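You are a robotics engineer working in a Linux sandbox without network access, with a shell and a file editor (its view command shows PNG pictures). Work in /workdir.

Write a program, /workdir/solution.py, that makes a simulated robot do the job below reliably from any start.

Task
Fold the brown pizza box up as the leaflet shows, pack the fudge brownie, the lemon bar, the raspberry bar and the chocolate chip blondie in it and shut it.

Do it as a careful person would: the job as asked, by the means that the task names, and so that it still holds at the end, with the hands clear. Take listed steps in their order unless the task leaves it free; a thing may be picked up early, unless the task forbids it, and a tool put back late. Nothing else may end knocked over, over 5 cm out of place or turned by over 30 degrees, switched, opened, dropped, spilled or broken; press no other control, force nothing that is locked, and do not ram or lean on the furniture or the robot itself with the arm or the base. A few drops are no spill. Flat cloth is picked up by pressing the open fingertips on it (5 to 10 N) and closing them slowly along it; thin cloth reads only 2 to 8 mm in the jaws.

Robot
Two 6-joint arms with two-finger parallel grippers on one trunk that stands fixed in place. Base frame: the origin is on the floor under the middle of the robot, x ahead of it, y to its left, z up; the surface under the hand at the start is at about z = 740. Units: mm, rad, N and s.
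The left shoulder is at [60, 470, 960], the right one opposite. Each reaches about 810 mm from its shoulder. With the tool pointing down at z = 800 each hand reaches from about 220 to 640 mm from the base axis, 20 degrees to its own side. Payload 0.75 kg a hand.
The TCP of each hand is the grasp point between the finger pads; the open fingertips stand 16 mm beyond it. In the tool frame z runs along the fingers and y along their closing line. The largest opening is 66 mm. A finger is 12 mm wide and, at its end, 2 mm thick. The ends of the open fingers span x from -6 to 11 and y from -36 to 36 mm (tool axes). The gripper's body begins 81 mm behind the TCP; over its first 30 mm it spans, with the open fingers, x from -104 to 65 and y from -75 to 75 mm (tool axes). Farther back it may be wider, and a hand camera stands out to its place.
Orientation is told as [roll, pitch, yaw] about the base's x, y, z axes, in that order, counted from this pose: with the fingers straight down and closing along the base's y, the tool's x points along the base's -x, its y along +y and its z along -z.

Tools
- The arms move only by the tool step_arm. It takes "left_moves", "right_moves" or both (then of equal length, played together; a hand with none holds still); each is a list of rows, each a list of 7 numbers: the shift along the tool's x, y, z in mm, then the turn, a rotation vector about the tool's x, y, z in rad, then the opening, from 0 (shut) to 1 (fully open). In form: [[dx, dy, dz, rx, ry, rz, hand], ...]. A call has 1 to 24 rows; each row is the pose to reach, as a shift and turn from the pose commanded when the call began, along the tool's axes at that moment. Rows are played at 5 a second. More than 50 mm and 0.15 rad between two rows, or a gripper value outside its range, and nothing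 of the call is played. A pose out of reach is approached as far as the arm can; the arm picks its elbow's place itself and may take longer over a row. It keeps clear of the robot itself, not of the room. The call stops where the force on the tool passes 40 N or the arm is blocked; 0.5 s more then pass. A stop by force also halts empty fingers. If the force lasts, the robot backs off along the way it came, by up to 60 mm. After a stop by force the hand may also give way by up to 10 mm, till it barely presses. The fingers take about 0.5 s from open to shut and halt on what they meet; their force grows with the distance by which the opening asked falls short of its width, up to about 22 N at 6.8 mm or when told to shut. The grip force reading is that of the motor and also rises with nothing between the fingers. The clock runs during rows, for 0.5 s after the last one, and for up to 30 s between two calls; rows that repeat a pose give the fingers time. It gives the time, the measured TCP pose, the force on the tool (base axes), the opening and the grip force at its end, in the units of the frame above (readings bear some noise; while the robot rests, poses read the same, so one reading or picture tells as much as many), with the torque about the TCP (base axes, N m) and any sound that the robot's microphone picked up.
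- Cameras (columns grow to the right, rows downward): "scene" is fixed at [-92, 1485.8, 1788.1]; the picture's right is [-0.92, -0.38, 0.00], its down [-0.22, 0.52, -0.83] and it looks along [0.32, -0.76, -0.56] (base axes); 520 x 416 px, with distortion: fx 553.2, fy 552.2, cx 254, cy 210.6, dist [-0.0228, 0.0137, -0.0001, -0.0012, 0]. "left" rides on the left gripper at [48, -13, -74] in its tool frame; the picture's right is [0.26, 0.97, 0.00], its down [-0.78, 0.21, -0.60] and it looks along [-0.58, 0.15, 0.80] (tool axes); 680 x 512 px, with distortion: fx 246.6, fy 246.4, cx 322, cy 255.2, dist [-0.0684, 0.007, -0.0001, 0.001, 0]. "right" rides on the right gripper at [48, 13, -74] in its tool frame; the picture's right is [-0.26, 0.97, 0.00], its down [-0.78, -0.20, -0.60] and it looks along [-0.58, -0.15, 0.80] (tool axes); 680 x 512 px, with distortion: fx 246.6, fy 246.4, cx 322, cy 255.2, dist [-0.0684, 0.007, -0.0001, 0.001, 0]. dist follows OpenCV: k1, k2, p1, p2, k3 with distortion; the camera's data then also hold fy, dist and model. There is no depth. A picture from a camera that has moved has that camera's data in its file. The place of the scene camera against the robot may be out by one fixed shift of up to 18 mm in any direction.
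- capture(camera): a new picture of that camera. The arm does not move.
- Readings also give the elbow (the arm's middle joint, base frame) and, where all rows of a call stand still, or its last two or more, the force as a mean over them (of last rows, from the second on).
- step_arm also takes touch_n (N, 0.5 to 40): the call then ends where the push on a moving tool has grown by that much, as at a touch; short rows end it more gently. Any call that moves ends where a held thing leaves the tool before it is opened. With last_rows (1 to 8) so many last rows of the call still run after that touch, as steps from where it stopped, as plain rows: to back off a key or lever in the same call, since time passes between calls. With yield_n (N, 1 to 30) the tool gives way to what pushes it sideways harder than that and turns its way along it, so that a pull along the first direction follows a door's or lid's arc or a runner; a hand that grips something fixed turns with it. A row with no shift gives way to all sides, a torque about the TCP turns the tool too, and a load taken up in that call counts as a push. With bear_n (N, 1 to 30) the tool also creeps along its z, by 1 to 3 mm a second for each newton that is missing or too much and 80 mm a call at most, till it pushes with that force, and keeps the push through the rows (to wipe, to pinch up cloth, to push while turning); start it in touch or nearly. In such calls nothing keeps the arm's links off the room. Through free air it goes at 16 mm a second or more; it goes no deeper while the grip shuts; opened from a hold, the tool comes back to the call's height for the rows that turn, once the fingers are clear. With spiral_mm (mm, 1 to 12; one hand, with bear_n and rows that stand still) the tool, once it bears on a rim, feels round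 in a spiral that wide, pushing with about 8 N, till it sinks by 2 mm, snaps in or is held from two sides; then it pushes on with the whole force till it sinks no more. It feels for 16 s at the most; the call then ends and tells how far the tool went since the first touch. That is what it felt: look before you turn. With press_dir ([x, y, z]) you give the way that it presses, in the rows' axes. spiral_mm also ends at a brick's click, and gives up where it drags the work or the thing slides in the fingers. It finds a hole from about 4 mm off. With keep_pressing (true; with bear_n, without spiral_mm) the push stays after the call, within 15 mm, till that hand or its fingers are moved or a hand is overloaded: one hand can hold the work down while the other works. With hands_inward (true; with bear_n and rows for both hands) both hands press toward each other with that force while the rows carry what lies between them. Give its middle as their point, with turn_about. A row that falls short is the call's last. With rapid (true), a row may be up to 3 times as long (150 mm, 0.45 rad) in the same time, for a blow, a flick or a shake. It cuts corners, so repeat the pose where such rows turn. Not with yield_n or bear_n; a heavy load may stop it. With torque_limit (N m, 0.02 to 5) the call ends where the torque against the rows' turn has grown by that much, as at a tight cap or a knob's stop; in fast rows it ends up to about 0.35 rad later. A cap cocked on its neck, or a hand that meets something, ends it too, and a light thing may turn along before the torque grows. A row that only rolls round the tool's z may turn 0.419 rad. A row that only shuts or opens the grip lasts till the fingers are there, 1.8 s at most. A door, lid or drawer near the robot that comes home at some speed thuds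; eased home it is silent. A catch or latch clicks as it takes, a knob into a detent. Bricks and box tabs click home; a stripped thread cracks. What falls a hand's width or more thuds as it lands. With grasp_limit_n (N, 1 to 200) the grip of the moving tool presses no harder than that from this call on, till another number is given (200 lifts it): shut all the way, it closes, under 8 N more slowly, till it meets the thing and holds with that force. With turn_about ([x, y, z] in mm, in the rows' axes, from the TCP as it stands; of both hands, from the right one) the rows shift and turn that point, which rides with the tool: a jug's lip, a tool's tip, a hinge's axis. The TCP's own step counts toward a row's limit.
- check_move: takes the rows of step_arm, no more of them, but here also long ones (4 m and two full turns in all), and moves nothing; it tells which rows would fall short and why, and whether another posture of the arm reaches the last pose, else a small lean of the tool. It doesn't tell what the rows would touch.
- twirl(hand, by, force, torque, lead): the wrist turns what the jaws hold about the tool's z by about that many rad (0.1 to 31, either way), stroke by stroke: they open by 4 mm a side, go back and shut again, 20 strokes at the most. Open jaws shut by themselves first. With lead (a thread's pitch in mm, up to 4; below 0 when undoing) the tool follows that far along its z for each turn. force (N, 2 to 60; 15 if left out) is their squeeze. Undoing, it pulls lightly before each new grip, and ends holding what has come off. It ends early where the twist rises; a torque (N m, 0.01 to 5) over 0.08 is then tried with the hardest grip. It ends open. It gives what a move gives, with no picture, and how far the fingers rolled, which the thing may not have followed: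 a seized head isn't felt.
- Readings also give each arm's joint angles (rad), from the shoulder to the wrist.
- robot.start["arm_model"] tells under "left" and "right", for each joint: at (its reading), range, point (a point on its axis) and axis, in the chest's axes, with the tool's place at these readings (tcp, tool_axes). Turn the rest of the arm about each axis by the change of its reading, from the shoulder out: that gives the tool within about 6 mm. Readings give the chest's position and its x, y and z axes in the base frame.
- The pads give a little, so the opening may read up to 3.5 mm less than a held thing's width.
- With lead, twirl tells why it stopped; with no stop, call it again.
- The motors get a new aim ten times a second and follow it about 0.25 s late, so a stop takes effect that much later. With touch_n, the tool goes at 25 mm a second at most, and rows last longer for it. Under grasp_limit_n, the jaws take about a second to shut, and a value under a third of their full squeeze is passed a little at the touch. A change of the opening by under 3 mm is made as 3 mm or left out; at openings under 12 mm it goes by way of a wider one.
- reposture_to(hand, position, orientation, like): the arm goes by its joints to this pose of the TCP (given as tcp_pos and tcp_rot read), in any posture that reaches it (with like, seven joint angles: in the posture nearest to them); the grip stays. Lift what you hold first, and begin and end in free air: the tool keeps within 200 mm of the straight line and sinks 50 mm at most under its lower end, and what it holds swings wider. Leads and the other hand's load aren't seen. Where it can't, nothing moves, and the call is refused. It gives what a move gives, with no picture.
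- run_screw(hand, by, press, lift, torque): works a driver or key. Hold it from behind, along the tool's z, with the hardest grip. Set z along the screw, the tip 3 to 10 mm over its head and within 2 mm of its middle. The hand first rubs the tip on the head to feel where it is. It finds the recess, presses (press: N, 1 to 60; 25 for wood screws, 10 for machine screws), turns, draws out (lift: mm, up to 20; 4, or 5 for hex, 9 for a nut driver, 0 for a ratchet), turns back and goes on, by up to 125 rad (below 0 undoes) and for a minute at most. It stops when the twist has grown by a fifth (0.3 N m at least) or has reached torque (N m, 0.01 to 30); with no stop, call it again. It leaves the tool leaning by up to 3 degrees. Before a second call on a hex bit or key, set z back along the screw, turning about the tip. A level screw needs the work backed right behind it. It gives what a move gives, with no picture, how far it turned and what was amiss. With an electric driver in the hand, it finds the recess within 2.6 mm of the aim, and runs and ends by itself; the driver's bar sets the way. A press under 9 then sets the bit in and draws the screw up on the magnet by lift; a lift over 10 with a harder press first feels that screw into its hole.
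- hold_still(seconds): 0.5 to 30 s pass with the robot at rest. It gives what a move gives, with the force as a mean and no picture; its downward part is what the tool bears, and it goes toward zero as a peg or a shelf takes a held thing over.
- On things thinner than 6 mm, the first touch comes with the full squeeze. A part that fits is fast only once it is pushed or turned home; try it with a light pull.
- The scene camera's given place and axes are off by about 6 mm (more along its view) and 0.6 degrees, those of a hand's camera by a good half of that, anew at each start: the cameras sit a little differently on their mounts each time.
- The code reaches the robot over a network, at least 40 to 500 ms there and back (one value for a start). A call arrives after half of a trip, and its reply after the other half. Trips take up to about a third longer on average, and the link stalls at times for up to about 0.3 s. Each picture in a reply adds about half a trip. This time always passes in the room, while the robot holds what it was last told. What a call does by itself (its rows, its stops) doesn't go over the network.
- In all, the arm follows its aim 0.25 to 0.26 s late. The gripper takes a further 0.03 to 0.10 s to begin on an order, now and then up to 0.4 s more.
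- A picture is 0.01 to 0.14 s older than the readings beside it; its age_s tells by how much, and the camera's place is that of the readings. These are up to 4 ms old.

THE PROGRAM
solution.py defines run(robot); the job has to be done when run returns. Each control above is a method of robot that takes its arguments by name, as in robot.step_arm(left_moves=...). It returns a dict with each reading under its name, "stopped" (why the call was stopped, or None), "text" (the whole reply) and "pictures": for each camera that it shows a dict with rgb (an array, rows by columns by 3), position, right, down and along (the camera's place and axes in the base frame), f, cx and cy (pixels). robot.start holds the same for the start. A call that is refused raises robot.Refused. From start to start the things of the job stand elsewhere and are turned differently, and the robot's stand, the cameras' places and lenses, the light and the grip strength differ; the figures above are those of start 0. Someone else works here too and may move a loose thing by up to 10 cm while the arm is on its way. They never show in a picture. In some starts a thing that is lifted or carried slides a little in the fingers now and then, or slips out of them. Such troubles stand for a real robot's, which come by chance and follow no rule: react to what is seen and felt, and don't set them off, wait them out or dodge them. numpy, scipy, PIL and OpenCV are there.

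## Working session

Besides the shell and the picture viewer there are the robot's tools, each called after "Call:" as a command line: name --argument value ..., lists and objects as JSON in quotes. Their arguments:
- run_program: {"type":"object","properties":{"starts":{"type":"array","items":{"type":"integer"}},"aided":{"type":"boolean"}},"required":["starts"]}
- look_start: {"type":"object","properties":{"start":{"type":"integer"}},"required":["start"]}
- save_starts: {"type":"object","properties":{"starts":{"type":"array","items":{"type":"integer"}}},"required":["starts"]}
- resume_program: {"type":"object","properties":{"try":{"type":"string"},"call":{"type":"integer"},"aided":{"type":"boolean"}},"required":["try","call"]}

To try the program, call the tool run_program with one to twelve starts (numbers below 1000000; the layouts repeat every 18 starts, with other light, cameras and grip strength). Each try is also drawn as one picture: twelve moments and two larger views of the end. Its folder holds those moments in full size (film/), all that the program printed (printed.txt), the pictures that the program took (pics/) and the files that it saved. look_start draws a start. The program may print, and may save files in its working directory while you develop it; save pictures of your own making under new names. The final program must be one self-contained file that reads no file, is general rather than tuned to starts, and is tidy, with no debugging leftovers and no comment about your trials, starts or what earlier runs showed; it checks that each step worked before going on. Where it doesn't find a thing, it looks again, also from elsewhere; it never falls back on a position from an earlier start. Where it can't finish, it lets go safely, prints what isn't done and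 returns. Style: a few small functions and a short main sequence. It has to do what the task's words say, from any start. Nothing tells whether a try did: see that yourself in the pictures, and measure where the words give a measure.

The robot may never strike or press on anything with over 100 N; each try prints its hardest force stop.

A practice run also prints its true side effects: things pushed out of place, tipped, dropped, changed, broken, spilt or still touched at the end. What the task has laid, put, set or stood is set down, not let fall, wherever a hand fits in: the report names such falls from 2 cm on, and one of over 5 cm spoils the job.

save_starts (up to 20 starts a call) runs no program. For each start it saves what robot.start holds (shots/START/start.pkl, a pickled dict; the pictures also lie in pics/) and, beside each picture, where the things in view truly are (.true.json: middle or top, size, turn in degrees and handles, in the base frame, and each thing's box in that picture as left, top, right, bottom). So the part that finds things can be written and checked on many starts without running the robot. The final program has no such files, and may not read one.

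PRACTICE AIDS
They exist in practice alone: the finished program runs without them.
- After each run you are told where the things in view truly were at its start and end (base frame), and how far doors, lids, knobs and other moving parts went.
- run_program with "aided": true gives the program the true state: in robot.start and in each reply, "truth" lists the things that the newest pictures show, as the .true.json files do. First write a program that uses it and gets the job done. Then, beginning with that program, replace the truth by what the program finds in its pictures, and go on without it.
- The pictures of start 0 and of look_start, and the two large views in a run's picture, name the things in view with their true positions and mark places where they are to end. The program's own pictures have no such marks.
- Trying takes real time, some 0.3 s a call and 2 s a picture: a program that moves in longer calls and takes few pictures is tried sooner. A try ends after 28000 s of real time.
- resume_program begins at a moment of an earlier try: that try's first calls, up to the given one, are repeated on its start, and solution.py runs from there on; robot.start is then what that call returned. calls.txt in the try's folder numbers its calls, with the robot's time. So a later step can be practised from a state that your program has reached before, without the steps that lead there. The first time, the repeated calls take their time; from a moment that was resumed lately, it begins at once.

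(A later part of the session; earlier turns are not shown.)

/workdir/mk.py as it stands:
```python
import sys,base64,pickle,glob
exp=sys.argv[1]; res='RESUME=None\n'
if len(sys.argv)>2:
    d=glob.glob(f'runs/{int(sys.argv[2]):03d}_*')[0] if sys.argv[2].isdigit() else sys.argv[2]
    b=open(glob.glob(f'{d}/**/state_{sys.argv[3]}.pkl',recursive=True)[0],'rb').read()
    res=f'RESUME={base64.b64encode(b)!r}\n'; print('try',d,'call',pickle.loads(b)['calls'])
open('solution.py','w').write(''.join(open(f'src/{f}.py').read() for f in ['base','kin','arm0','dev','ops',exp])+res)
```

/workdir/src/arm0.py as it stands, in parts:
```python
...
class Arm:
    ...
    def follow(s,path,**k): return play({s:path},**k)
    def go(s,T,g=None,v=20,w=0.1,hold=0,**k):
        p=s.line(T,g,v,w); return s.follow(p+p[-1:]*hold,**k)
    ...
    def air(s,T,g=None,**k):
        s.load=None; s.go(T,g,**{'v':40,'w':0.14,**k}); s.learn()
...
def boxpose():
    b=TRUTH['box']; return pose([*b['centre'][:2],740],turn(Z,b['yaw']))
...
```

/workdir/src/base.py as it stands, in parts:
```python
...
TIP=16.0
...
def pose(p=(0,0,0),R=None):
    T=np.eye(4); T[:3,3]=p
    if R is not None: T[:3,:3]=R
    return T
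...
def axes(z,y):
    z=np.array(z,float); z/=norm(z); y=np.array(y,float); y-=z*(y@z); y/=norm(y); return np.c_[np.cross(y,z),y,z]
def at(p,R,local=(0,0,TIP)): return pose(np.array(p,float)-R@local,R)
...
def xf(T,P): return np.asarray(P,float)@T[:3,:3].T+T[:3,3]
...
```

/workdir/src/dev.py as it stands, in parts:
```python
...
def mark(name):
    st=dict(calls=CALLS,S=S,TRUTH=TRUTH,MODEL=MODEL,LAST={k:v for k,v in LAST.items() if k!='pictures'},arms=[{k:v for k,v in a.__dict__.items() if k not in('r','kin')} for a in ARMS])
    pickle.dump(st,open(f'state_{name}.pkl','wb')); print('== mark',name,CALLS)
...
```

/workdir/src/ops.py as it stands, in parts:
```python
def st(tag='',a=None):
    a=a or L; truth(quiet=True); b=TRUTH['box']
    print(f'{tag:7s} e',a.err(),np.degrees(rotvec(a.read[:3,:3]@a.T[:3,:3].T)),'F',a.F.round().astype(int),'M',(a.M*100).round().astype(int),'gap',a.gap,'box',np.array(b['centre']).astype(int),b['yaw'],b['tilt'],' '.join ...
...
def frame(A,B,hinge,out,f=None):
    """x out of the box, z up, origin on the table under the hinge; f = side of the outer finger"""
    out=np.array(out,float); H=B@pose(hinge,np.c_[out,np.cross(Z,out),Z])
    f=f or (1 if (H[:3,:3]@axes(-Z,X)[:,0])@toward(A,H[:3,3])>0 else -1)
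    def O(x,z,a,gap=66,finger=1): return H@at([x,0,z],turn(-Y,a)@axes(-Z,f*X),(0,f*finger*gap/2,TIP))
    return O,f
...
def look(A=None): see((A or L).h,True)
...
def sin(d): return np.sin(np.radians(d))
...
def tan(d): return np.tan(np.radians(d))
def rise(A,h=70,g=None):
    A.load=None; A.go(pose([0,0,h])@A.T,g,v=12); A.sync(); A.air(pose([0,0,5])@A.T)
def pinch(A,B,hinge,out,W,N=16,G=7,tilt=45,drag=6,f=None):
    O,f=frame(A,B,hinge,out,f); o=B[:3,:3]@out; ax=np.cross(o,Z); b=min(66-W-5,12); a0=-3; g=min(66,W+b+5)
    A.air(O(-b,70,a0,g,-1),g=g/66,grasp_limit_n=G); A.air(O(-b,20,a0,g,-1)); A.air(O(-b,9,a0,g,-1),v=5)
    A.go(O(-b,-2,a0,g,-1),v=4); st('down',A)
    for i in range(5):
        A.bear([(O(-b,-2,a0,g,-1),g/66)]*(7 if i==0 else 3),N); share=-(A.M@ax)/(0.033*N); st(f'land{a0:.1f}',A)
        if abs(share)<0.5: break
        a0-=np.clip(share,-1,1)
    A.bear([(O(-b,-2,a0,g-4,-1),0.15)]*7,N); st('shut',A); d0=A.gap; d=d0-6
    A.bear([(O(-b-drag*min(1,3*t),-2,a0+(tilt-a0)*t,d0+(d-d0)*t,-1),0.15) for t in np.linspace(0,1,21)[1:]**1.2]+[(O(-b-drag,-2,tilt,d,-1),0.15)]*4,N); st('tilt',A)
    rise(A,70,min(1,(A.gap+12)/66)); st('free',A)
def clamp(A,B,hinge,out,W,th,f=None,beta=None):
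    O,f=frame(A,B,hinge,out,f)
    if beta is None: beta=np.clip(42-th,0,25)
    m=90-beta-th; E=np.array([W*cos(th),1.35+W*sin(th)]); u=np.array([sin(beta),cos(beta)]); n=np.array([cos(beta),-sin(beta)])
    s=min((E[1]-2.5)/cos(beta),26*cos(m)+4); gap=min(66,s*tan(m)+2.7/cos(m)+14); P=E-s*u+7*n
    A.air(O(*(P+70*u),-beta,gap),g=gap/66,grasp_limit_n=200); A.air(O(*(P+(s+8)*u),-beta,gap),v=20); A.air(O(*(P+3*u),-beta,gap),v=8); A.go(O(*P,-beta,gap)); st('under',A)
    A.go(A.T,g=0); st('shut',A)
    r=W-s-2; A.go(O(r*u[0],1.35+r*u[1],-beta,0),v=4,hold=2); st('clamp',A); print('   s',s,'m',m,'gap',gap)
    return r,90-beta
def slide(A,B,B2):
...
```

Call:
run_program --starts '[0]' --aided true

```text
start 0: the program crashed; ended at 79 s after 46 calls; force stops 0; side effects: none; picture: runs/033_start0/film.png
truly, at the start (base frame, mm): brown pizza box middle [458.0, 199.0, 741.0], turned 17.0 degrees; fudge brownie middle [595.0, -283.0, 754.0], turned 74.0 degrees; brown pizza box inside top [457.0, 201.0, 743.0], turned 17.0 degrees; lemon bar middle [619.0, -213.0, 754.0], turned 72.0 degrees; raspberry bar middle [491.0, -247.0, 754.0], turned 70.0 degrees; chocolate chip blondie middle [515.0, -177.0, 754.0], turned 68.0 degrees; brown pizza box left front ear middle [380.0, 48.0, 741.0], turned to -0.0 degrees (shut 90.0, open 0.0); brown pizza box left side middle [345.0, 165.0, 741.0], turned to 0.0 degrees (shut 90.0, open 0.0); brown pizza box front wall middle [493.0, 81.0, 741.0], turned to -0.0 degrees (shut 90.0, open 0.0); brown pizza box left back ear middle [309.0, 282.0, 741.0], turned to 0.0 degrees (shut 90.0, open 0.0); brown pizza box wall top middle [502.0, 52.0, 741.0], turned to -0.0 degrees (shut 90.0, open 0.0);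 brown pizza box inner wall middle [510.0, 24.0, 741.0], turned to -0.0 degrees (shut 90.0, open 0.0); air vent middle [360.0, -395.0, 751.0], turned -90.0 degrees; bottle collar middle [450.0, -395.0, 752.0], turned -90.0 degrees; small baking sheet middle [555.0, -230.0, 746.0], turned 71.0 degrees; brown pizza box back wall middle [422.0, 317.0, 741.0], turned to -0.0 degrees (shut 90.0, open 0.0)
truly, at the end (base frame, mm): brown pizza box middle [448.0, 199.0, 742.0], turned 15.0 degrees; fudge brownie middle [595.0, -283.0, 754.0], turned 74.0 degrees; brown pizza box inside top [447.0, 201.0, 743.0], turned 15.0 degrees; lemon bar middle [619.0, -213.0, 754.0], turned 72.0 degrees; raspberry bar middle [491.0, -247.0, 754.0], turned 70.0 degrees; chocolate chip blondie middle [515.0, -177.0, 754.0], turned 68.0 degrees; brown pizza box right side middle [562.0, 230.0, 742.0], turned to 0.0 degrees (shut 90.0, open 0.0); brown pizza box right back ear middle [530.0, 348.0, 742.0], turned to 0.2 degrees (shut 90.0, open 0.0); brown pizza box back wall middle [416.0, 318.0, 742.0], turned to 0.2 degrees (shut 90.0, open 0.0); brown pizza box right front ear middle [594.0, 111.0, 742.0], turned to 1.0 degrees (shut 90.0, open 0.0); brown pizza box right lid wing middle [489.0, 464.0, 742.0], turned to 0.0 degrees (shut 90.0, open 0.0); brown pizza box front wall middle [480.0, 80.0, 742.0], turned to 0.8 degrees (shut 90.0, open 0.0); brown pizza box lid middle [385.0, 432.0, 742.0], turned to -0.3 degrees (shut 90.0, open 0.0); brown pizza box left side middle [334.0, 168.0, 742.0], turned to 0.0 degrees (shut 90.0, open 0.0); brown pizza box left back ear middle [302.0, 287.0, 742.0], turned to 0.1 degrees (shut 90.0, open 0.0); brown pizza box wall top middle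 [487.0, 51.0, 742.0], turned to 0.2 degrees (shut 90.0, open 0.0)
truly, parts that move: brown pizza box left front ear turns from 90 (shut) to 0 (open) degrees: -0 at the start, -0 to -0 on the way, -0 at the end; brown pizza box left side turns from 90 (shut) to 0 (open) degrees: 0 at the start, 0 to 0 on the way, 0 at the end; brown pizza box front wall turns from 90 (shut) to 0 (open) degrees: -0 at the start, -0.2 to 0.8 on the way, 0.8 at the end; brown pizza box left back ear turns from 90 (shut) to 0 (open) degrees: 0 at the start, 0 to 0.2 on the way, 0.1 at the end; brown pizza box wall top turns from 90 (shut) to 0 (open) degrees: -0 at the start, -0 to 0.2 on the way, 0.2 at the end; brown pizza box inner wall turns from 90 (shut) to 0 (open) degrees: -0 at the start, -0 to -0 on the way, -0 at the end; brown pizza box back wall turns from 90 (shut) to 0 (open) degrees: -0 at the start, -0.2 to 0.2 on the way, 0.2 at the end; brown pizza box right back ear turns from 90 (shut) to 0 (open) degrees: 0 at the start, 0 to 0.3 on the way, 0.2 at the end
66.0 box [442 196 741] 15.0 0 
land-4.0 e [ 1.5 -0.7  5.6] [-0.1 -1.   0.5] F [-13   5  15] M [ 23 -38  12] gap 64.3 box [442 196 742] 15.0 0 
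land-3.2 e [ 4.5 -1.7  5.6] [-0.6 -1.3  0.4] F [-1  1 14] M [ 2 70 -9] gap 66.0 box [443 196 741] 15.0 0 
land-4.2 e [ 5.9 -2.3  5.6] [-0.4 -1.4  0.8] F [-12   4  19] M [ 35 -53  22] gap 64.3 box [445 196 741] 15.0 0 
land-3.2 e [ 6.8 -2.2  5.8] [-0.6 -1.7  0.4] F [ 0  1 14] M [ 6 79 -9] gap 66.0 box [445 196 741] 15.0 0 
shut    e [ 6.7 -3.   5.6] [-0.6 -1.6  0.3] F [-7  3 16] M [ 0 40 -7] gap 58.2 box [446 195 741] 15.0 0 
tilt    e [18.2 -5.8 -9.3] [-1.1 -2.7 -0.5] F [-2  2 20] M [ 7 -1 -4] gap 10.2 box [463 192 741] 14.0 0 
free    e [0. 0. 0.] [ 0. -0.  0.] F [ 1 -1 -2] M [ -8   0 -11] gap 22.1 box [448 199 742] 15.0 0 
Traceback (most recent call last):
  File "solution.py", line 154, in run
    main()
    ~~~~^^
  File "solution.py", line 217, in main
    fold('right side',[91.4,60,0],X,to2=(410,220,3)); mark('r1')
    ~~~~^^^^^^^^^^^^^^^^^^^^^^^^^^^^^^^^^^^^^^^^^^^^
  File "solution.py", line 209, in fold
    r,u=clamp(L,B,hinge,out,W,th)
        ~~~~~^^^^^^^^^^^^^^^^^^^^
  File "solution.py", line 190, in clamp
    A.air(O(*(P+70*u),-beta,gap),g=gap/66,grasp_limit_n=200); A.air(O(*(P+(s+8)*u),-beta,gap),v=20); A.air(O(*(P+3*u),-beta,gap),v=8); A.go(O(*P,-beta,gap)); st('under',A)
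    ~~~~~^^^^^^^^^^^^^^^^^^^^^^^^^^^^^^^^^^^^^^^^^^^^^^^^^^^
  File "solution.py", line 92, in air
    s.load=None; s.go(T,g,**{'v':40,'w':0.14,**k}); s.learn()
                 ~~~~^^^^^^^^^^^^^^^^^^^^^^^^^^^^^
  File "solution.py", line 89, in go
    p=s.line(T,g,v,w); return s.follow(p+p[-1:]*hold,**k)
                              ~~~~~~~~^^^^^^^^^^^^^^^^^^^
  File "solution.py", line 87, in follow
    def follow(s,path,**k): return play({s:path},**k)
                                   ~~~~^^^^^^^^^^^^^^
  File "solution.py", line 103, in play
    A={a:a.aims(p) for a,p in paths.items()}; n=max(map(len,A.values()))
         ~~~~~~^^^
  File "solution.py", line 79, in aims
    if e>0.5: raise RuntimeError(f'{s.h} unreachable {T[:3,3]} {e} {q}')
              ^^^^^^^^^^^^^^^^^^^^^^^^^^^^^^^^^^^^^^^^^^^^^^^^^^^^^^^^^^
RuntimeError: left unreachable [588.7 298.5 823.7] 84.06551014292124 [ 0.3  1.2  0.   0.2  2.  -1. ]
```

```bash
cd /workdir && cat runs/033_start0/printed.txt | head -40
```

```text
  box [458.0, 199.0, 741.0] 17.0 tilt 0 {}
sync    e [-0.  -0.3 -1.7] [-0.1  0.1  0. ] F [ 1 -2  2] M [12  4  2] gap 66.0 box [458 199 741] 17.0 0 
>> right side 0.0
down    e [-0.2  0.7  5. ] [-0.  -0.1  0.4] F [-4  2 10] M [15 -7 12] gap 64.9 box [458 199 741] 17.0 0 
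land-3.0 e [0.1 0.7 4.8] [-0.1 -0.2  0.5] F [-9  5 18] M [ 4 29  3] gap 64.8 box [458 199 741] 17.0 0 
land-3.5 e [1.  0.3 5.2] [ 0.1 -0.3  0.8] F [-15   6  15] M [ 19 -41  22] gap 63.7 box [458 199 742] 17.0 0 
land-2.7 e [ 4.8 -0.9  5.8] [-0.4 -1.5  0. ] F [-1  1 11] M [-5 57 -9] gap 66.0 box [460 198 741] 16.0 0 
land-3.7 e [ 5.6 -1.7  5.3] [-0.4 -1.4 -0.2] F [-11   5  21] M [-15  69 -16] gap 66.0 box [461 198 741] 16.0 0 
land-4.7 e [ 6.4 -1.8  6. ] [-0.1 -1.7  0.3] F [-10   4  18] M [ 31 -53  13] gap 64.6 box [462 198 742] 16.0 0 
shut    e [ 6.7 -1.7  6. ] [-0.4 -1.8  0.1] F [ 4 -1  5] M [-6 23  0] gap 55.9 box [462 198 741] 16.0 0 
tilt    e [18.3 -4.8 -9.8] [-1.1 -2.8 -0.4] F [-4  1 21] M [11  1  9] gap 7.6 box [478 194 741] 16.0 0 
free    e [ 0. -0. -0.] [0. 0. 0.] F [ 2 -1 -2] M [-10  -4 -10] gap 19.5 box [461 200 742] 16.0 0 
>> right side -0.0
down    e [0.5 0.1 4.9] [-0.1 -0.2  0.1] F [-4  2 17] M [18  3 -2] gap 65.2 box [461 200 741] 16.0 0 
land-3.0 e [0.5 0.1 4.9] [-0.2 -0.3  0.2] F [-3  2 17] M [16 15  2] gap 65.1 box [461 200 741] 16.0 0 
shut    e [ 2.5 -0.7  6. ] [-0.4 -1.   0. ] F [ 4 -1 -1] M [ 3  6 -3] gap 46.2 box [457 198 741] 16.0 0 
tilt    e [19.4 -2.1 -6.9] [-1.3 -3.1 -0.1] F [-5  3 25] M [ 9 -7 14] gap 6.8 box [461 192 742] 15.0 0 
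free    e [ 0. -0.  0.] [-0. -0. -0.] F [ 1 -1 -2] M [-11   3  -5] gap 18.7 box [441 197 742] 15.0 0 
>> right side -0.1
down    e [ 0.6 -0.9  5.2] [-0.1 -0.3  0.2] F [ 0  1 19] M [ -8  80 -10] gap 66.0 box [442 196 741] 15.0 0 
land-3.0 e [ 0.6 -0.9  5.2] [-0.2 -0.5  0.3] F [ 1  1 17] M [-9 78 -9] gap 66.0 box [442 196 741] 15.0 0 
land-4.0 e [ 1.5 -0.7  5.6] [-0.1 -1.   0.5] F [-13   5  15] M [ 23 -38  12] gap 64.3 box [442 196 742] 15.0 0 
land-3.2 e [ 4.5 -1.7  5.6] [-0.6 -1.3  0.4] F [-1  1 14] M [ 2 70 -9] gap 66.0 box [443 196 741] 15.0 0 
land-4.2 e [ 5.9 -2.3  5.6] [-0.4 -1.4  0.8] F [-12   4  19] M [ 35 -53  22] gap 64.3 box [445 196 741] 15.0 0 
land-3.2 e [ 6.8 -2.2  5.8] [-0.6 -1.7  0.4] F [ 0  1 14] M [ 6 79 -9] gap 66.0 box [445 196 741] 15.0 0 
shut    e [ 6.7 -3.   5.6] [-0.6 -1.6  0.3] F [-7  3 16] M [ 0 40 -7] gap 58.2 box [446 195 741] 15.0 0 
tilt    e [18.2 -5.8 -9.3] [-1.1 -2.7 -0.5] F [-2  2 20] M [ 7 -1 -4] gap 10.2 box [463 192 741] 14.0 0 
free    e [0. 0. 0.] [ 0. -0.  0.] F [ 1 -1 -2] M [ -8   0 -11] gap 22.1 box [448 199 742] 15.0 0 
Traceback (most recent call last):
  File "solution.py", line 154, in run
    main()
    ~~~~^^
  File "solution.py", line 217, in main
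    fold('right side',[91.4,60,0],X,to2=(410,220,3)); mark('r1')
    ~~~~^^^^^^^^^^^^^^^^^^^^^^^^^^^^^^^^^^^^^^^^^^^^
  File "solution.py", line 209, in fold
```

```bash
cd /workdir
python - <<'E'
s=open('src/ops.py').read()
a=s.index('def rise'); b=s.index('def clamp')
s=s[:a]+'''def rise(A,h=70,g=None):
    A.load=None; A.go(pose([0,0,h])@A.T,g,v=12); A.air(pose([0,0,5])@A.T)
def push(A,path,F,point,gain=(0.5,0.5,0.8)):
    """follow path pushing with F; the feed-forward is corrected from the force read at the end"""
    A.load=(F+A.extra,point); A.follow(path); A.extra=A.extra+np.clip(np.array(gain)*(F+A.F),-6,6)
def pinch(A,B,hinge,out,W,N=20,G=5,tilt=45,drag=0,f=None):
    O,f=frame(A,B,hinge,out,f); o=B[:3,:3]@out; ax=np.cross(o,Z); b=min(66-W-3,12); a=-5; g=min(66,W+b+3); x=g-b
    A.air(O(x,70,a,g),g=g/66,grasp_limit_n=G); A.air(O(x,20,a,g)); A.air(O(x,6,a,g),v=5)
    A.go(O(x,-1,a,g),v=4); st('down',A); A.extra=np.zeros(3); z=xf(A.read,(0,f*g/2,TIP))[2]-B[2,3]
    push(A,[(O(x,z,a,g),g/66)]*2,-0.6*N*Z,(0,f*20,TIP)); st('press',A)
    for i in range(14):
        a+=0.4
        push(A,[(O(x,z,a,g),g/66)]*2,-N*Z,(0,0,TIP)); share=-(A.M@ax)/(0.033*A.F[2]); st(f'a{a:.1f} {share:.2f}',A)
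        if share>0.2 and A.F[2]>0.8*N: break
    a0=a; z=z+g*sin(-a)
    push(A,[(O(-b,z,a0,g,-1),0.15)]*2,-N*Z,(0,0,TIP)); ROBOT.hold_still(seconds=1); push(A,[(O(-b,z,a0,g,-1),0.15)],-N*Z,(0,0,TIP)); st('shut',A)
    for a1 in (0,4,10,20,32,45):
        t=np.linspace(a,a1,int((a1-a)/2.5)+2)[1:]; d=A.gap; a=a1
        push(A,[(O(-b,z,u,d,-1),0.15) for u in t],-N*Z-0.2*N*o,(0,-30*f,TIP)); st(f'tilt{a1}',A)
        if A.gap<35: break
    rise(A,70,min(1,(A.gap+12)/66)); st('free',A)
'''+s[b:]
open('src/ops.py','w').write(s)
E
cat > src/e2.py <<'E'
def main():
    R.air(at([330,-300,1000],axes(-Z,Y)))
    for name,h,o in [('right side',[91.4,60,0],X),('left side',[-91.4,0,0],-X)]:
        O,f=frame(L,boxpose(),h,o); L.air(O(10,90,0,0),g=1); look()
        pinch(L,boxpose(),h,o,53)
    mark('p')
E
python mk.py e2
```

```text
(no output)
```

Call:
run_program --starts '[0]' --aided true

```text
start 0: the program ran to its end; ended at 58 s after 44 calls; force stops 0; side effects: none; picture: runs/034_start0/film.png
truly, at the start (base frame, mm): brown pizza box middle [458.0, 199.0, 741.0], turned 17.0 degrees; fudge brownie middle [595.0, -283.0, 754.0], turned 74.0 degrees; brown pizza box inside top [457.0, 201.0, 743.0], turned 17.0 degrees; lemon bar middle [619.0, -213.0, 754.0], turned 72.0 degrees; raspberry bar middle [491.0, -247.0, 754.0], turned 70.0 degrees; chocolate chip blondie middle [515.0, -177.0, 754.0], turned 68.0 degrees; brown pizza box left front ear middle [380.0, 48.0, 741.0], turned to -0.0 degrees (shut 90.0, open 0.0); brown pizza box left side middle [345.0, 165.0, 741.0], turned to 0.0 degrees (shut 90.0, open 0.0); brown pizza box front wall middle [493.0, 81.0, 741.0], turned to -0.0 degrees (shut 90.0, open 0.0); brown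 pizza box left back ear middle [309.0, 282.0, 741.0], turned to 0.0 degrees (shut 90.0, open 0.0); brown pizza box wall top middle [502.0, 52.0, 741.0], turned to -0.0 degrees (shut 90.0, open 0.0); brown pizza box inner wall middle [510.0, 24.0, 741.0], turned to -0.0 degrees (shut 90.0, open 0.0); air vent middle [360.0, -395.0, 751.0], turned -90.0 degrees; bottle collar middle [450.0, -395.0, 752.0], turned -90.0 degrees; small baking sheet middle [555.0, -230.0, 746.0], turned 71.0 degrees; brown pizza box back wall middle [422.0, 317.0, 741.0], turned to -0.0 degrees (shut 90.0, open 0.0)
truly, at the end (base frame, mm): brown pizza box middle [447.0, 200.0, 742.0], turned 16.0 degrees; fudge brownie middle [595.0, -283.0, 754.0], turned 74.0 degrees; brown pizza box inside top [447.0, 202.0, 743.0], turned 16.0 degrees; lemon bar middle [619.0, -213.0, 754.0], turned 72.0 degrees; raspberry bar middle [491.0, -247.0, 754.0], turned 70.0 degrees; chocolate chip blondie middle [515.0, -177.0, 754.0], turned 68.0 degrees; brown pizza box left side middle [334.0, 167.0, 742.0], turned to 0.1 degrees (shut 90.0, open 0.0); brown pizza box left front ear middle [368.0, 50.0, 742.0], turned to 0.0 degrees (shut 90.0, open 0.0); brown pizza box left back ear middle [300.0, 285.0, 742.0], turned to 0.0 degrees (shut 90.0, open 0.0); brown pizza box front wall middle [482.0, 82.0, 742.0], turned to 0.0 degrees (shut 90.0, open 0.0); brown pizza box back wall middle [413.0, 319.0, 742.0], turned to -0.0 degrees (shut 90.0, open 0.0); brown pizza box wall top middle [490.0, 53.0, 742.0], turned to -0.0 degrees (shut 90.0, open 0.0); brown pizza box inner wall middle [498.0, 25.0, 742.0], turned to -0.0 degrees (shut 90.0, open 0.0); brown pizza box right side middle [561.0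, 233.0, 742.0], turned to 0.2 degrees (shut 90.0, open 0.0); brown pizza box right front ear middle [595.0, 116.0, 742.0], turned to 0.0 degrees (shut 90.0, open 0.0); brown pizza box right back ear middle [526.0, 351.0, 742.0], turned to 0.0 degrees (shut 90.0, open 0.0)
truly, parts that move: brown pizza box left front ear turns from 90 (shut) to 0 (open) degrees: -0 at the start, -0 to -0 on the way, 0 at the end; brown pizza box left side turns from 90 (shut) to 0 (open) degrees: 0 at the start, 0 to 13.5 on the way, 0.1 at the end; brown pizza box front wall turns from 90 (shut) to 0 (open) degrees: -0 at the start, -0 to -0 on the way, 0 at the end; brown pizza box left back ear turns from 90 (shut) to 0 (open) degrees: 0 at the start, 0 to 0 on the way, 0 at the end; brown pizza box wall top turns from 90 (shut) to 0 (open) degrees: -0 at the start, -0 to -0 on the way, -0 at the end; brown pizza box inner wall turns from 90 (shut) to 0 (open) degrees: -0 at the start, -0 to -0 on the way, -0 at the end; brown pizza box back wall turns from 90 (shut) to 0 (open) degrees: -0 at the start, -0 to -0 on the way, -0 at the end; brown pizza box right side turns from 90 (shut) to 0 (open) degrees: 0 at the start, 0 to 4.7 on the way, 0.2 at the end
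-3.8 1.17 e [ 1.3  1.2 -0.8] [-0.1 -1.2  0. ] F [ 5  0 20] M [-11  76  -6] gap 66.0 box [458 199 741] 17.0 0 
shut    e [ 0.1  0.2 -0.7] [-0.1 -1.4 -0.2] F [ 2 -1 18] M [-14  76  -9] gap 61.0 box [459 199 741] 17.0 0 
tilt0   e [ 2.   1.1 -0.6] [-0.4 -1.7 -0.2] F [ 8 -1 15] M [-15  61  -8] gap 60.8 box [459 199 741] 17.0 0 rs=5
tilt4   e [-1.3 -0.2 -1.7] [-0.4 -1.4 -0.2] F [-3  2 23] M [ -6  76 -12] gap 51.7 box [459 199 741] 17.0 0 
tilt10  e [-8.8 -2.7 -4. ] [-0.6  0.5 -0.1] F [ 1 -2 17] M [ 0 22  5] gap 24.0 box [460 199 741] 17.0 0 
free    e [ 0. -0. -0.] [0. 0. 0.] F [ 0  1 -3] M [ -4 -14  -2] gap 36.2 box [455 199 742] 17.0 0 
down    e [-0.8  1.7  0.6] [0.4 0.1 0.1] F [-5  5  6] M [ 5 31 -9] gap 66.0 box [455 199 742] 17.0 0 
press   e [-0.5  1.5 -0.1] [ 0.4  0.1 -0.2] F [ 0  0 15] M [-2 60 -4] gap 65.9 box [455 199 742] 17.0 0 
a-4.6 -0.87 e [-0.8  1.8 -0.4] [-0.1  0.4  0.4] F [ 3 -2 16] M [-18  44   2] gap 65.1 box [455 199 742] 17.0 0 
a-4.2 -1.08 e [-0.5  1.9 -0.4] [-0.2  0.4  0.5] F [ 0  0 23] M [-2 85 -3] gap 65.5 box [455 199 742] 17.0 0 
a-3.8 -0.94 e [-0.6  1.9 -0.1] [-0.2 -0.   0.5] F [-1  2 20] M [-14  62  -4] gap 65.6 box [455 199 742] 17.0 0 
a-3.4 -0.91 e [-0.7  2.  -0.1] [-0.2 -0.1  0.6] F [ 0  0 19] M [-18  54   0] gap 65.5 box [455 199 742] 17.0 0 
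a-3.0 -0.85 e [-0.8  2.  -0.2] [-0.1  0.   0.6] F [ 1 -1 18] M [-24  47   5] gap 65.3 box [455 199 742] 17.0 0 
a-2.6 -0.99 e [-0.7  2.1 -0.2] [-0.2 -0.   0.6] F [ 1 -2 19] M [-8 62  8] gap 65.5 box [455 199 742] 17.0 0 
a-2.2 0.15 e [-0.6  2.  -0.1] [-0.2 -0.2  0.6] F [-3  2 21] M [ 9 -8 15] gap 65.6 box [455 199 741] 17.0 0 
a-1.8 1.16 e [-1.   2.3  0.3] [-0.  -0.3 -0.2] F [-1  0 23] M [ 32 -81   6] gap 66.0 box [455 199 741] 17.0 0 
shut    e [0.4 2.9 0.4] [ 0.2 -0.1 -0.3] F [ 2 -2 24] M [ 30 -56  -1] gap 62.0 box [455 199 741] 17.0 0 
tilt0   e [-1.4  2.2  0.4] [ 0.1 -0.1 -0.3] F [-7  3 17] M [ 14 -59  -4] gap 61.8 box [455 199 741] 17.0 0 ls=2
tilt4   e [-1.6  2.   0.5] [ 0.2 -0.3 -0.4] F [-2 -2 18] M [ 14 -77  -1] gap 61.6 box [455 199 741] 17.0 0 ls=7
tilt10  e [-1.5  2.1  0.5] [ 0.1 -0.6 -0.4] F [-9  2 23] M [ 30 -82  -2] gap 61.3 box [455 199 741] 17.0 0 ls=14
tilt20  e [ 3.2  5.6 -2.3] [ 0.3 -1.1 -0.1] F [ 1 -1 16] M [  3 -44 -13] gap 41.2 box [451 200 741] 16.0 0 
tilt32  e [ 4.5  6.8 -6.9] [ 1.3 -1.8 -0. ] F [-7  4 22] M [ 3 -4 -3] gap 7.7 box [448 200 741] 16.0 0 
free    e [ 0. -0.  0.] [-0.  0. -0.] F [ 0  0 -2] M [-9 -9  0] gap 19.7 box [447 200 742] 16.0 0 
== mark p 44
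```

```bash
cd /workdir && cat $(ls -d runs/* | tail -1)/printed.txt | head -30
```

```text
  box [458.0, 199.0, 741.0] 17.0 tilt 0 {}
down    e [0.3 0.5 1. ] [ 0.1 -0.1  0. ] F [-1  1  4] M [ 5 -2  5] gap 66.0 box [458 199 741] 17.0 0 
press   e [ 0.2  0.7 -0.5] [ 0.1 -0.5 -0.1] F [10 -3 12] M [ 16 -49  -6] gap 66.0 box [458 199 741] 17.0 0 
a-4.6 -0.65 e [ 0.9  0.9 -1.1] [ 0.2 -1.2 -0.1] F [-1  0 15] M [ 22 -27   0] gap 64.5 box [458 199 741] 17.0 0 
a-4.2 -0.77 e [ 0.7  0.9 -1.1] [ 0.1 -1.3  0. ] F [ 0  0 17] M [ 28 -37   2] gap 64.8 box [458 199 742] 17.0 0 
a-3.8 1.17 e [ 1.3  1.2 -0.8] [-0.1 -1.2  0. ] F [ 5  0 20] M [-11  76  -6] gap 66.0 box [458 199 741] 17.0 0 
shut    e [ 0.1  0.2 -0.7] [-0.1 -1.4 -0.2] F [ 2 -1 18] M [-14  76  -9] gap 61.0 box [459 199 741] 17.0 0 
tilt0   e [ 2.   1.1 -0.6] [-0.4 -1.7 -0.2] F [ 8 -1 15] M [-15  61  -8] gap 60.8 box [459 199 741] 17.0 0 rs=5
tilt4   e [-1.3 -0.2 -1.7] [-0.4 -1.4 -0.2] F [-3  2 23] M [ -6  76 -12] gap 51.7 box [459 199 741] 17.0 0 
tilt10  e [-8.8 -2.7 -4. ] [-0.6  0.5 -0.1] F [ 1 -2 17] M [ 0 22  5] gap 24.0 box [460 199 741] 17.0 0 
free    e [ 0. -0. -0.] [0. 0. 0.] F [ 0  1 -3] M [ -4 -14  -2] gap 36.2 box [455 199 742] 17.0 0 
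down    e [-0.8  1.7  0.6] [0.4 0.1 0.1] F [-5  5  6] M [ 5 31 -9] gap 66.0 box [455 199 742] 17.0 0 
press   e [-0.5  1.5 -0.1] [ 0.4  0.1 -0.2] F [ 0  0 15] M [-2 60 -4] gap 65.9 box [455 199 742] 17.0 0 
a-4.6 -0.87 e [-0.8  1.8 -0.4] [-0.1  0.4  0.4] F [ 3 -2 16] M [-18  44   2] gap 65.1 box [455 199 742] 17.0 0 
a-4.2 -1.08 e [-0.5  1.9 -0.4] [-0.2  0.4  0.5] F [ 0  0 23] M [-2 85 -3] gap 65.5 box [455 199 742] 17.0 0 
a-3.8 -0.94 e [-0.6  1.9 -0.1] [-0.2 -0.   0.5] F [-1  2 20] M [-14  62  -4] gap 65.6 box [455 199 742] 17.0 0 
a-3.4 -0.91 e [-0.7  2.  -0.1] [-0.2 -0.1  0.6] F [ 0  0 19] M [-18  54   0] gap 65.5 box [455 199 742] 17.0 0 
a-3.0 -0.85 e [-0.8  2.  -0.2] [-0.1  0.   0.6] F [ 1 -1 18] M [-24  47   5] gap 65.3 box [455 199 742] 17.0 0 
a-2.6 -0.99 e [-0.7  2.1 -0.2] [-0.2 -0.   0.6] F [ 1 -2 19] M [-8 62  8] gap 65.5 box [455 199 742] 17.0 0 
a-2.2 0.15 e [-0.6  2.  -0.1] [-0.2 -0.2  0.6] F [-3  2 21] M [ 9 -8 15] gap 65.6 box [455 199 741] 17.0 0 
a-1.8 1.16 e [-1.   2.3  0.3] [-0.  -0.3 -0.2] F [-1  0 23] M [ 32 -81   6] gap 66.0 box [455 199 741] 17.0 0 
shut    e [0.4 2.9 0.4] [ 0.2 -0.1 -0.3] F [ 2 -2 24] M [ 30 -56  -1] gap 62.0 box [455 199 741] 17.0 0 
tilt0   e [-1.4  2.2  0.4] [ 0.1 -0.1 -0.3] F [-7  3 17] M [ 14 -59  -4] gap 61.8 box [455 199 741] 17.0 0 ls=2
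tilt4   e [-1.6  2.   0.5] [ 0.2 -0.3 -0.4] F [-2 -2 18] M [ 14 -77  -1] gap 61.6 box [455 199 741] 17.0 0 ls=7
tilt10  e [-1.5  2.1  0.5] [ 0.1 -0.6 -0.4] F [-9  2 23] M [ 30 -82  -2] gap 61.3 box [455 199 741] 17.0 0 ls=14
tilt20  e [ 3.2  5.6 -2.3] [ 0.3 -1.1 -0.1] F [ 1 -1 16] M [  3 -44 -13] gap 41.2 box [451 200 741] 16.0 0 
tilt32  e [ 4.5  6.8 -6.9] [ 1.3 -1.8 -0. ] F [-7  4 22] M [ 3 -4 -3] gap 7.7 box [448 200 741] 16.0 0 
free    e [ 0. -0.  0.] [-0.  0. -0.] F [ 0  0 -2] M [-9 -9  0] gap 19.7 box [447 200 742] 16.0 0 
== mark p 44
```

```bash
cd /workdir && python - <<'E'
s=open('src/ops.py').read()
a=s.index('    for a1 in (0,4'); b=s.index('    rise(A,70,min')
s=s[:a]+'''    x=-b
    for a1,dx in ((a+1,5),(8,4),(22,4),(34,3),(45,2)):
        t=np.linspace(0,1,int((a1-a)/2.5)+3)[1:]; d=A.gap
        push(A,[(O(x-dx*u,z,a+(a1-a)*u,d,-1),0.15) for u in t],-N*Z-0.4*N*o,(0,-30*f,TIP),(0,0,0.8)); st(f'tilt{a1:.0f}',A); a=a1; x-=dx
        if A.gap<35: break
'''+s[b:]
s=s.replace('N=20,G=5','N=22,G=8')
open('src/ops.py','w').write(s)
E
python mk.py e2
```

```text
(no output)
```

Call:
run_program --starts '[0]' --aided true

```text
start 0: the program ran to its end; ended at 57 s after 41 calls; force stops 0; side effects: none; picture: runs/035_start0/film.png
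truly, at the start (base frame, mm): brown pizza box middle [458.0, 199.0, 741.0], turned 17.0 degrees; fudge brownie middle [595.0, -283.0, 754.0], turned 74.0 degrees; brown pizza box inside top [457.0, 201.0, 743.0], turned 17.0 degrees; lemon bar middle [619.0, -213.0, 754.0], turned 72.0 degrees; raspberry bar middle [491.0, -247.0, 754.0], turned 70.0 degrees; chocolate chip blondie middle [515.0, -177.0, 754.0], turned 68.0 degrees; brown pizza box left front ear middle [380.0, 48.0, 741.0], turned to -0.0 degrees (shut 90.0, open 0.0); brown pizza box left side middle [345.0, 165.0, 741.0], turned to 0.0 degrees (shut 90.0, open 0.0); brown pizza box front wall middle [493.0, 81.0, 741.0], turned to -0.0 degrees (shut 90.0, open 0.0); brown pizza box left back ear middle [309.0, 282.0, 741.0], turned to 0.0 degrees (shut 90.0, open 0.0); brown pizza box wall top middle [502.0, 52.0, 741.0], turned to -0.0 degrees (shut 90.0, open 0.0); brown pizza box inner wall middle [510.0, 24.0, 741.0], turned to -0.0 degrees (shut 90.0, open 0.0); air vent middle [360.0, -395.0, 751.0], turned -90.0 degrees; bottle collar middle [450.0, -395.0, 752.0], turned -90.0 degrees; small baking sheet middle [555.0, -230.0, 746.0], turned 71.0 degrees; brown pizza box back wall middle [422.0, 317.0, 741.0], turned to -0.0 degrees (shut 90.0, open 0.0)
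truly, at the end (base frame, mm): brown pizza box middle [448.0, 198.0, 742.0], turned 17.0 degrees; fudge brownie middle [595.0, -283.0, 754.0], turned 74.0 degrees; brown pizza box inside top [447.0, 200.0, 743.0], turned 17.0 degrees; lemon bar middle [619.0, -213.0, 754.0], turned 72.0 degrees; raspberry bar middle [491.0, -247.0, 754.0], turned 70.0 degrees; chocolate chip blondie middle [515.0, -177.0, 754.0], turned 68.0 degrees; brown pizza box left side middle [335.0, 163.0, 742.0], turned to 0.1 degrees (shut 90.0, open 0.0); brown pizza box left back ear middle [299.0, 281.0, 742.0], turned to 0.1 degrees (shut 90.0, open 0.0); brown pizza box left front ear middle [371.0, 46.0, 742.0], turned to 0.0 degrees (shut 90.0, open 0.0); brown pizza box back wall middle [411.0, 316.0, 741.0], turned to -0.0 degrees (shut 90.0, open 0.0); brown pizza box front wall middle [484.0, 81.0, 742.0], turned to 0.1 degrees (shut 90.0, open 0.0); brown pizza box wall top middle [493.0, 52.0, 742.0], turned to 0.0 degrees (shut 90.0, open 0.0); brown pizza box inner wall middle [501.0, 24.0, 742.0], turned to -0.0 degrees (shut 90.0, open 0.0); brown pizza box right side middle [560.0, 233.0, 744.0], turned to 5.5 degrees (shut 90.0, open 0.0); brown pizza box left lid wing middle [272.0, 400.0, 742.0], turned to 0.0 degrees (shut 90.0, open 0.0); brown pizza box right back ear middle [524.0, 350.0, 744.0], turned to 0.0 degrees (shut 90.0, open 0.0)
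truly, parts that move: brown pizza box left front ear turns from 90 (shut) to 0 (open) degrees: -0 at the start, -0 to -0 on the way, 0 at the end; brown pizza box left side turns from 90 (shut) to 0 (open) degrees: 0 at the start, 0 to 9.6 on the way, 0.1 at the end; brown pizza box front wall turns from 90 (shut) to 0 (open) degrees: -0 at the start, -0 to 0.2 on the way, 0.1 at the end; brown pizza box left back ear turns from 90 (shut) to 0 (open) degrees: 0 at the start, 0 to 0.1 on the way, 0.1 at the end; brown pizza box wall top turns from 90 (shut) to 0 (open) degrees: -0 at the start, -0 to -0 on the way, 0 at the end; brown pizza box inner wall turns from 90 (shut) to 0 (open) degrees: -0 at the start, -0 to -0 on the way, -0 at the end; brown pizza box back wall turns from 90 (shut) to 0 (open) degrees: -0 at the start, -0 to -0 on the way, -0 at the end; brown pizza box right side turns from 90 (shut) to 0 (open) degrees: 0 at the start, 0 to 11.4 on the way, 5.5 at the end
gap 66.0 box [458 199 741] 17.0 0 
a-4.6 -0.85 e [ 0.6  0.5 -1.2] [ 0.3 -1.6 -0.3] F [ 0  0 15] M [ 22 -38   3] gap 65.2 box [458 199 741] 17.0 0 
a-4.2 1.20 e [ 0.5  0.6 -1. ] [-0.1 -1.8 -0.2] F [ 8 -2 18] M [-14  69  -3] gap 65.6 box [458 199 741] 17.0 0 
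shut    e [-0.6  0.2 -0.8] [-0.2 -1.7 -0.3] F [ 2 -1 22] M [-16  85  -8] gap 61.5 box [458 199 741] 17.0 0 
tilt-3  e [-1.4  1.3 -1.2] [-0.4 -1.4  0.2] F [13  1 19] M [-7 63 -4] gap 60.4 box [451 198 741] 17.0 0 
tilt8   e [-8.2  1.9 -1.8] [-0.6  0.3  0.5] F [12  0 21] M [-21  74  10] gap 59.7 box [440 196 741] 17.0 0 rs=11
tilt22  e [-21.1  -0.6  -6.9] [-0.6  2.2  0.1] F [-5  3 22] M [-6 29  0] gap 35.1 box [433 195 741] 18.0 0 rs=6
tilt34  e [-17.5   1.1  -8.8] [-1.8  2.7 -0.5] F [ 4  1 18] M [25 -8 15] gap 7.2 box [434 195 741] 17.0 0 rs=6
free    e [0. 0. 0.] [ 0. -0.  0.] F [ 0  1 -3] M [-8 -8 -8] gap 19.2 box [430 194 742] 17.0 0 rs=6
down    e [0.6 0.9 0.6] [ 0.2  0.1 -0.1] F [-3  4  3] M [ 7 12 -1] gap 65.6 box [430 194 742] 17.0 0 rs=6
press   e [ 0.7  0.7 -0. ] [ 0.2 -0.  -0.3] F [ 0 -3 11] M [-8 38 -2] gap 65.2 box [430 194 742] 17.0 0 rs=6
a-4.6 -0.97 e [ 0.2  1.  -0.3] [-0.   0.1  0.2] F [ 6 -3 28] M [-10  89  -5] gap 64.2 box [430 194 742] 17.0 0 rs=6
a-4.2 -1.01 e [ 0.6  1.  -0.1] [-0.1 -0.1  0.2] F [-4  7 22] M [-12  72  -8] gap 65.1 box [430 194 742] 17.0 0 rs=6
a-3.8 -0.82 e [ 0.5  1.4 -0.4] [-0.2  0.1  0.9] F [ 2 -4 16] M [-27  36  13] gap 64.6 box [430 194 742] 17.0 0 rs=6
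a-3.4 -0.80 e [ 0.5  1.3 -0.3] [-0.1 -0.1  0.9] F [ 1  0 24] M [-29  58  11] gap 64.7 box [430 194 742] 17.0 0 rs=6
a-3.0 -0.92 e [ 0.4  1.3 -0.4] [-0.3 -0.1  0.9] F [ 2 -2 21] M [-5 64 16] gap 64.7 box [430 194 742] 17.0 0 rs=6
a-2.6 -0.95 e [ 0.6  1.1 -0.3] [-0.4  0.   0.5] F [-1  2 22] M [-5 72 10] gap 65.1 box [430 194 742] 17.0 0 rs=6
a-2.2 0.23 e [ 0.6  0.9 -0.2] [-0.3 -0.3  0.4] F [-3  2 25] M [ 15 -15  12] gap 65.1 box [430 194 741] 17.0 0 rs=6
shut    e [ 0.4  1.1 -0.1] [-0.  -0.2 -0.1] F [-1  1 24] M [ 32 -64  13] gap 62.7 box [429 193 741] 17.0 0 rs=6
tilt-1  e [-0.   0.6 -0.5] [-0.  -0.7 -0.4] F [-11   3  24] M [ 30 -66   8] gap 61.4 box [435 195 741] 17.0 0 rs=6
tilt8   e [ 5.   0.3 -0.6] [-0.4 -1.9 -0.4] F [-12   2  23] M [ 36 -66  14] gap 59.5 box [446 197 741] 17.0 0 ls=10 rs=6
tilt22  e [18.4  3.2 -6.1] [-0.2 -3.7  0.2] F [-1 -1 15] M [  8 -15  -3] gap 22.0 box [448 197 741] 17.0 0 rs=6
free    e [-0. -0. -0.] [0. 0. 0.] F [ 0  0 -2] M [-7 -7  3] gap 34.5 box [448 198 742] 17.0 0 rs=6
== mark p 41
```

```bash
cd /workdir && cat $(ls -d runs/* | tail -1)/printed.txt | head -10
```

```text
  box [458.0, 199.0, 741.0] 17.0 tilt 0 {}
down    e [1.  0.  0.7] [ 0.2 -0.4  0. ] F [ 1  1 10] M [ 13 -15   6] gap 65.5 box [458 199 741] 17.0 0 
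press   e [ 0.6  0.2 -0.4] [ 0.1 -0.7 -0.2] F [ 8 -1 14] M [ 13 -54   3] gap 66.0 box [458 199 741] 17.0 0 
a-4.6 -0.85 e [ 0.6  0.5 -1.2] [ 0.3 -1.6 -0.3] F [ 0  0 15] M [ 22 -38   3] gap 65.2 box [458 199 741] 17.0 0 
a-4.2 1.20 e [ 0.5  0.6 -1. ] [-0.1 -1.8 -0.2] F [ 8 -2 18] M [-14  69  -3] gap 65.6 box [458 199 741] 17.0 0 
shut    e [-0.6  0.2 -0.8] [-0.2 -1.7 -0.3] F [ 2 -1 22] M [-16  85  -8] gap 61.5 box [458 199 741] 17.0 0 
tilt-3  e [-1.4  1.3 -1.2] [-0.4 -1.4  0.2] F [13  1 19] M [-7 63 -4] gap 60.4 box [451 198 741] 17.0 0 
tilt8   e [-8.2  1.9 -1.8] [-0.6  0.3  0.5] F [12  0 21] M [-21  74  10] gap 59.7 box [440 196 741] 17.0 0 rs=11
tilt22  e [-21.1  -0.6  -6.9] [-0.6  2.2  0.1] F [-5  3 22] M [-6 29  0] gap 35.1 box [433 195 741] 18.0 0 rs=6
tilt34  e [-17.5   1.1  -8.8] [-1.8  2.7 -0.5] F [ 4  1 18] M [25 -8 15] gap 7.2 box [434 195 741] 17.0 0 rs=6
```

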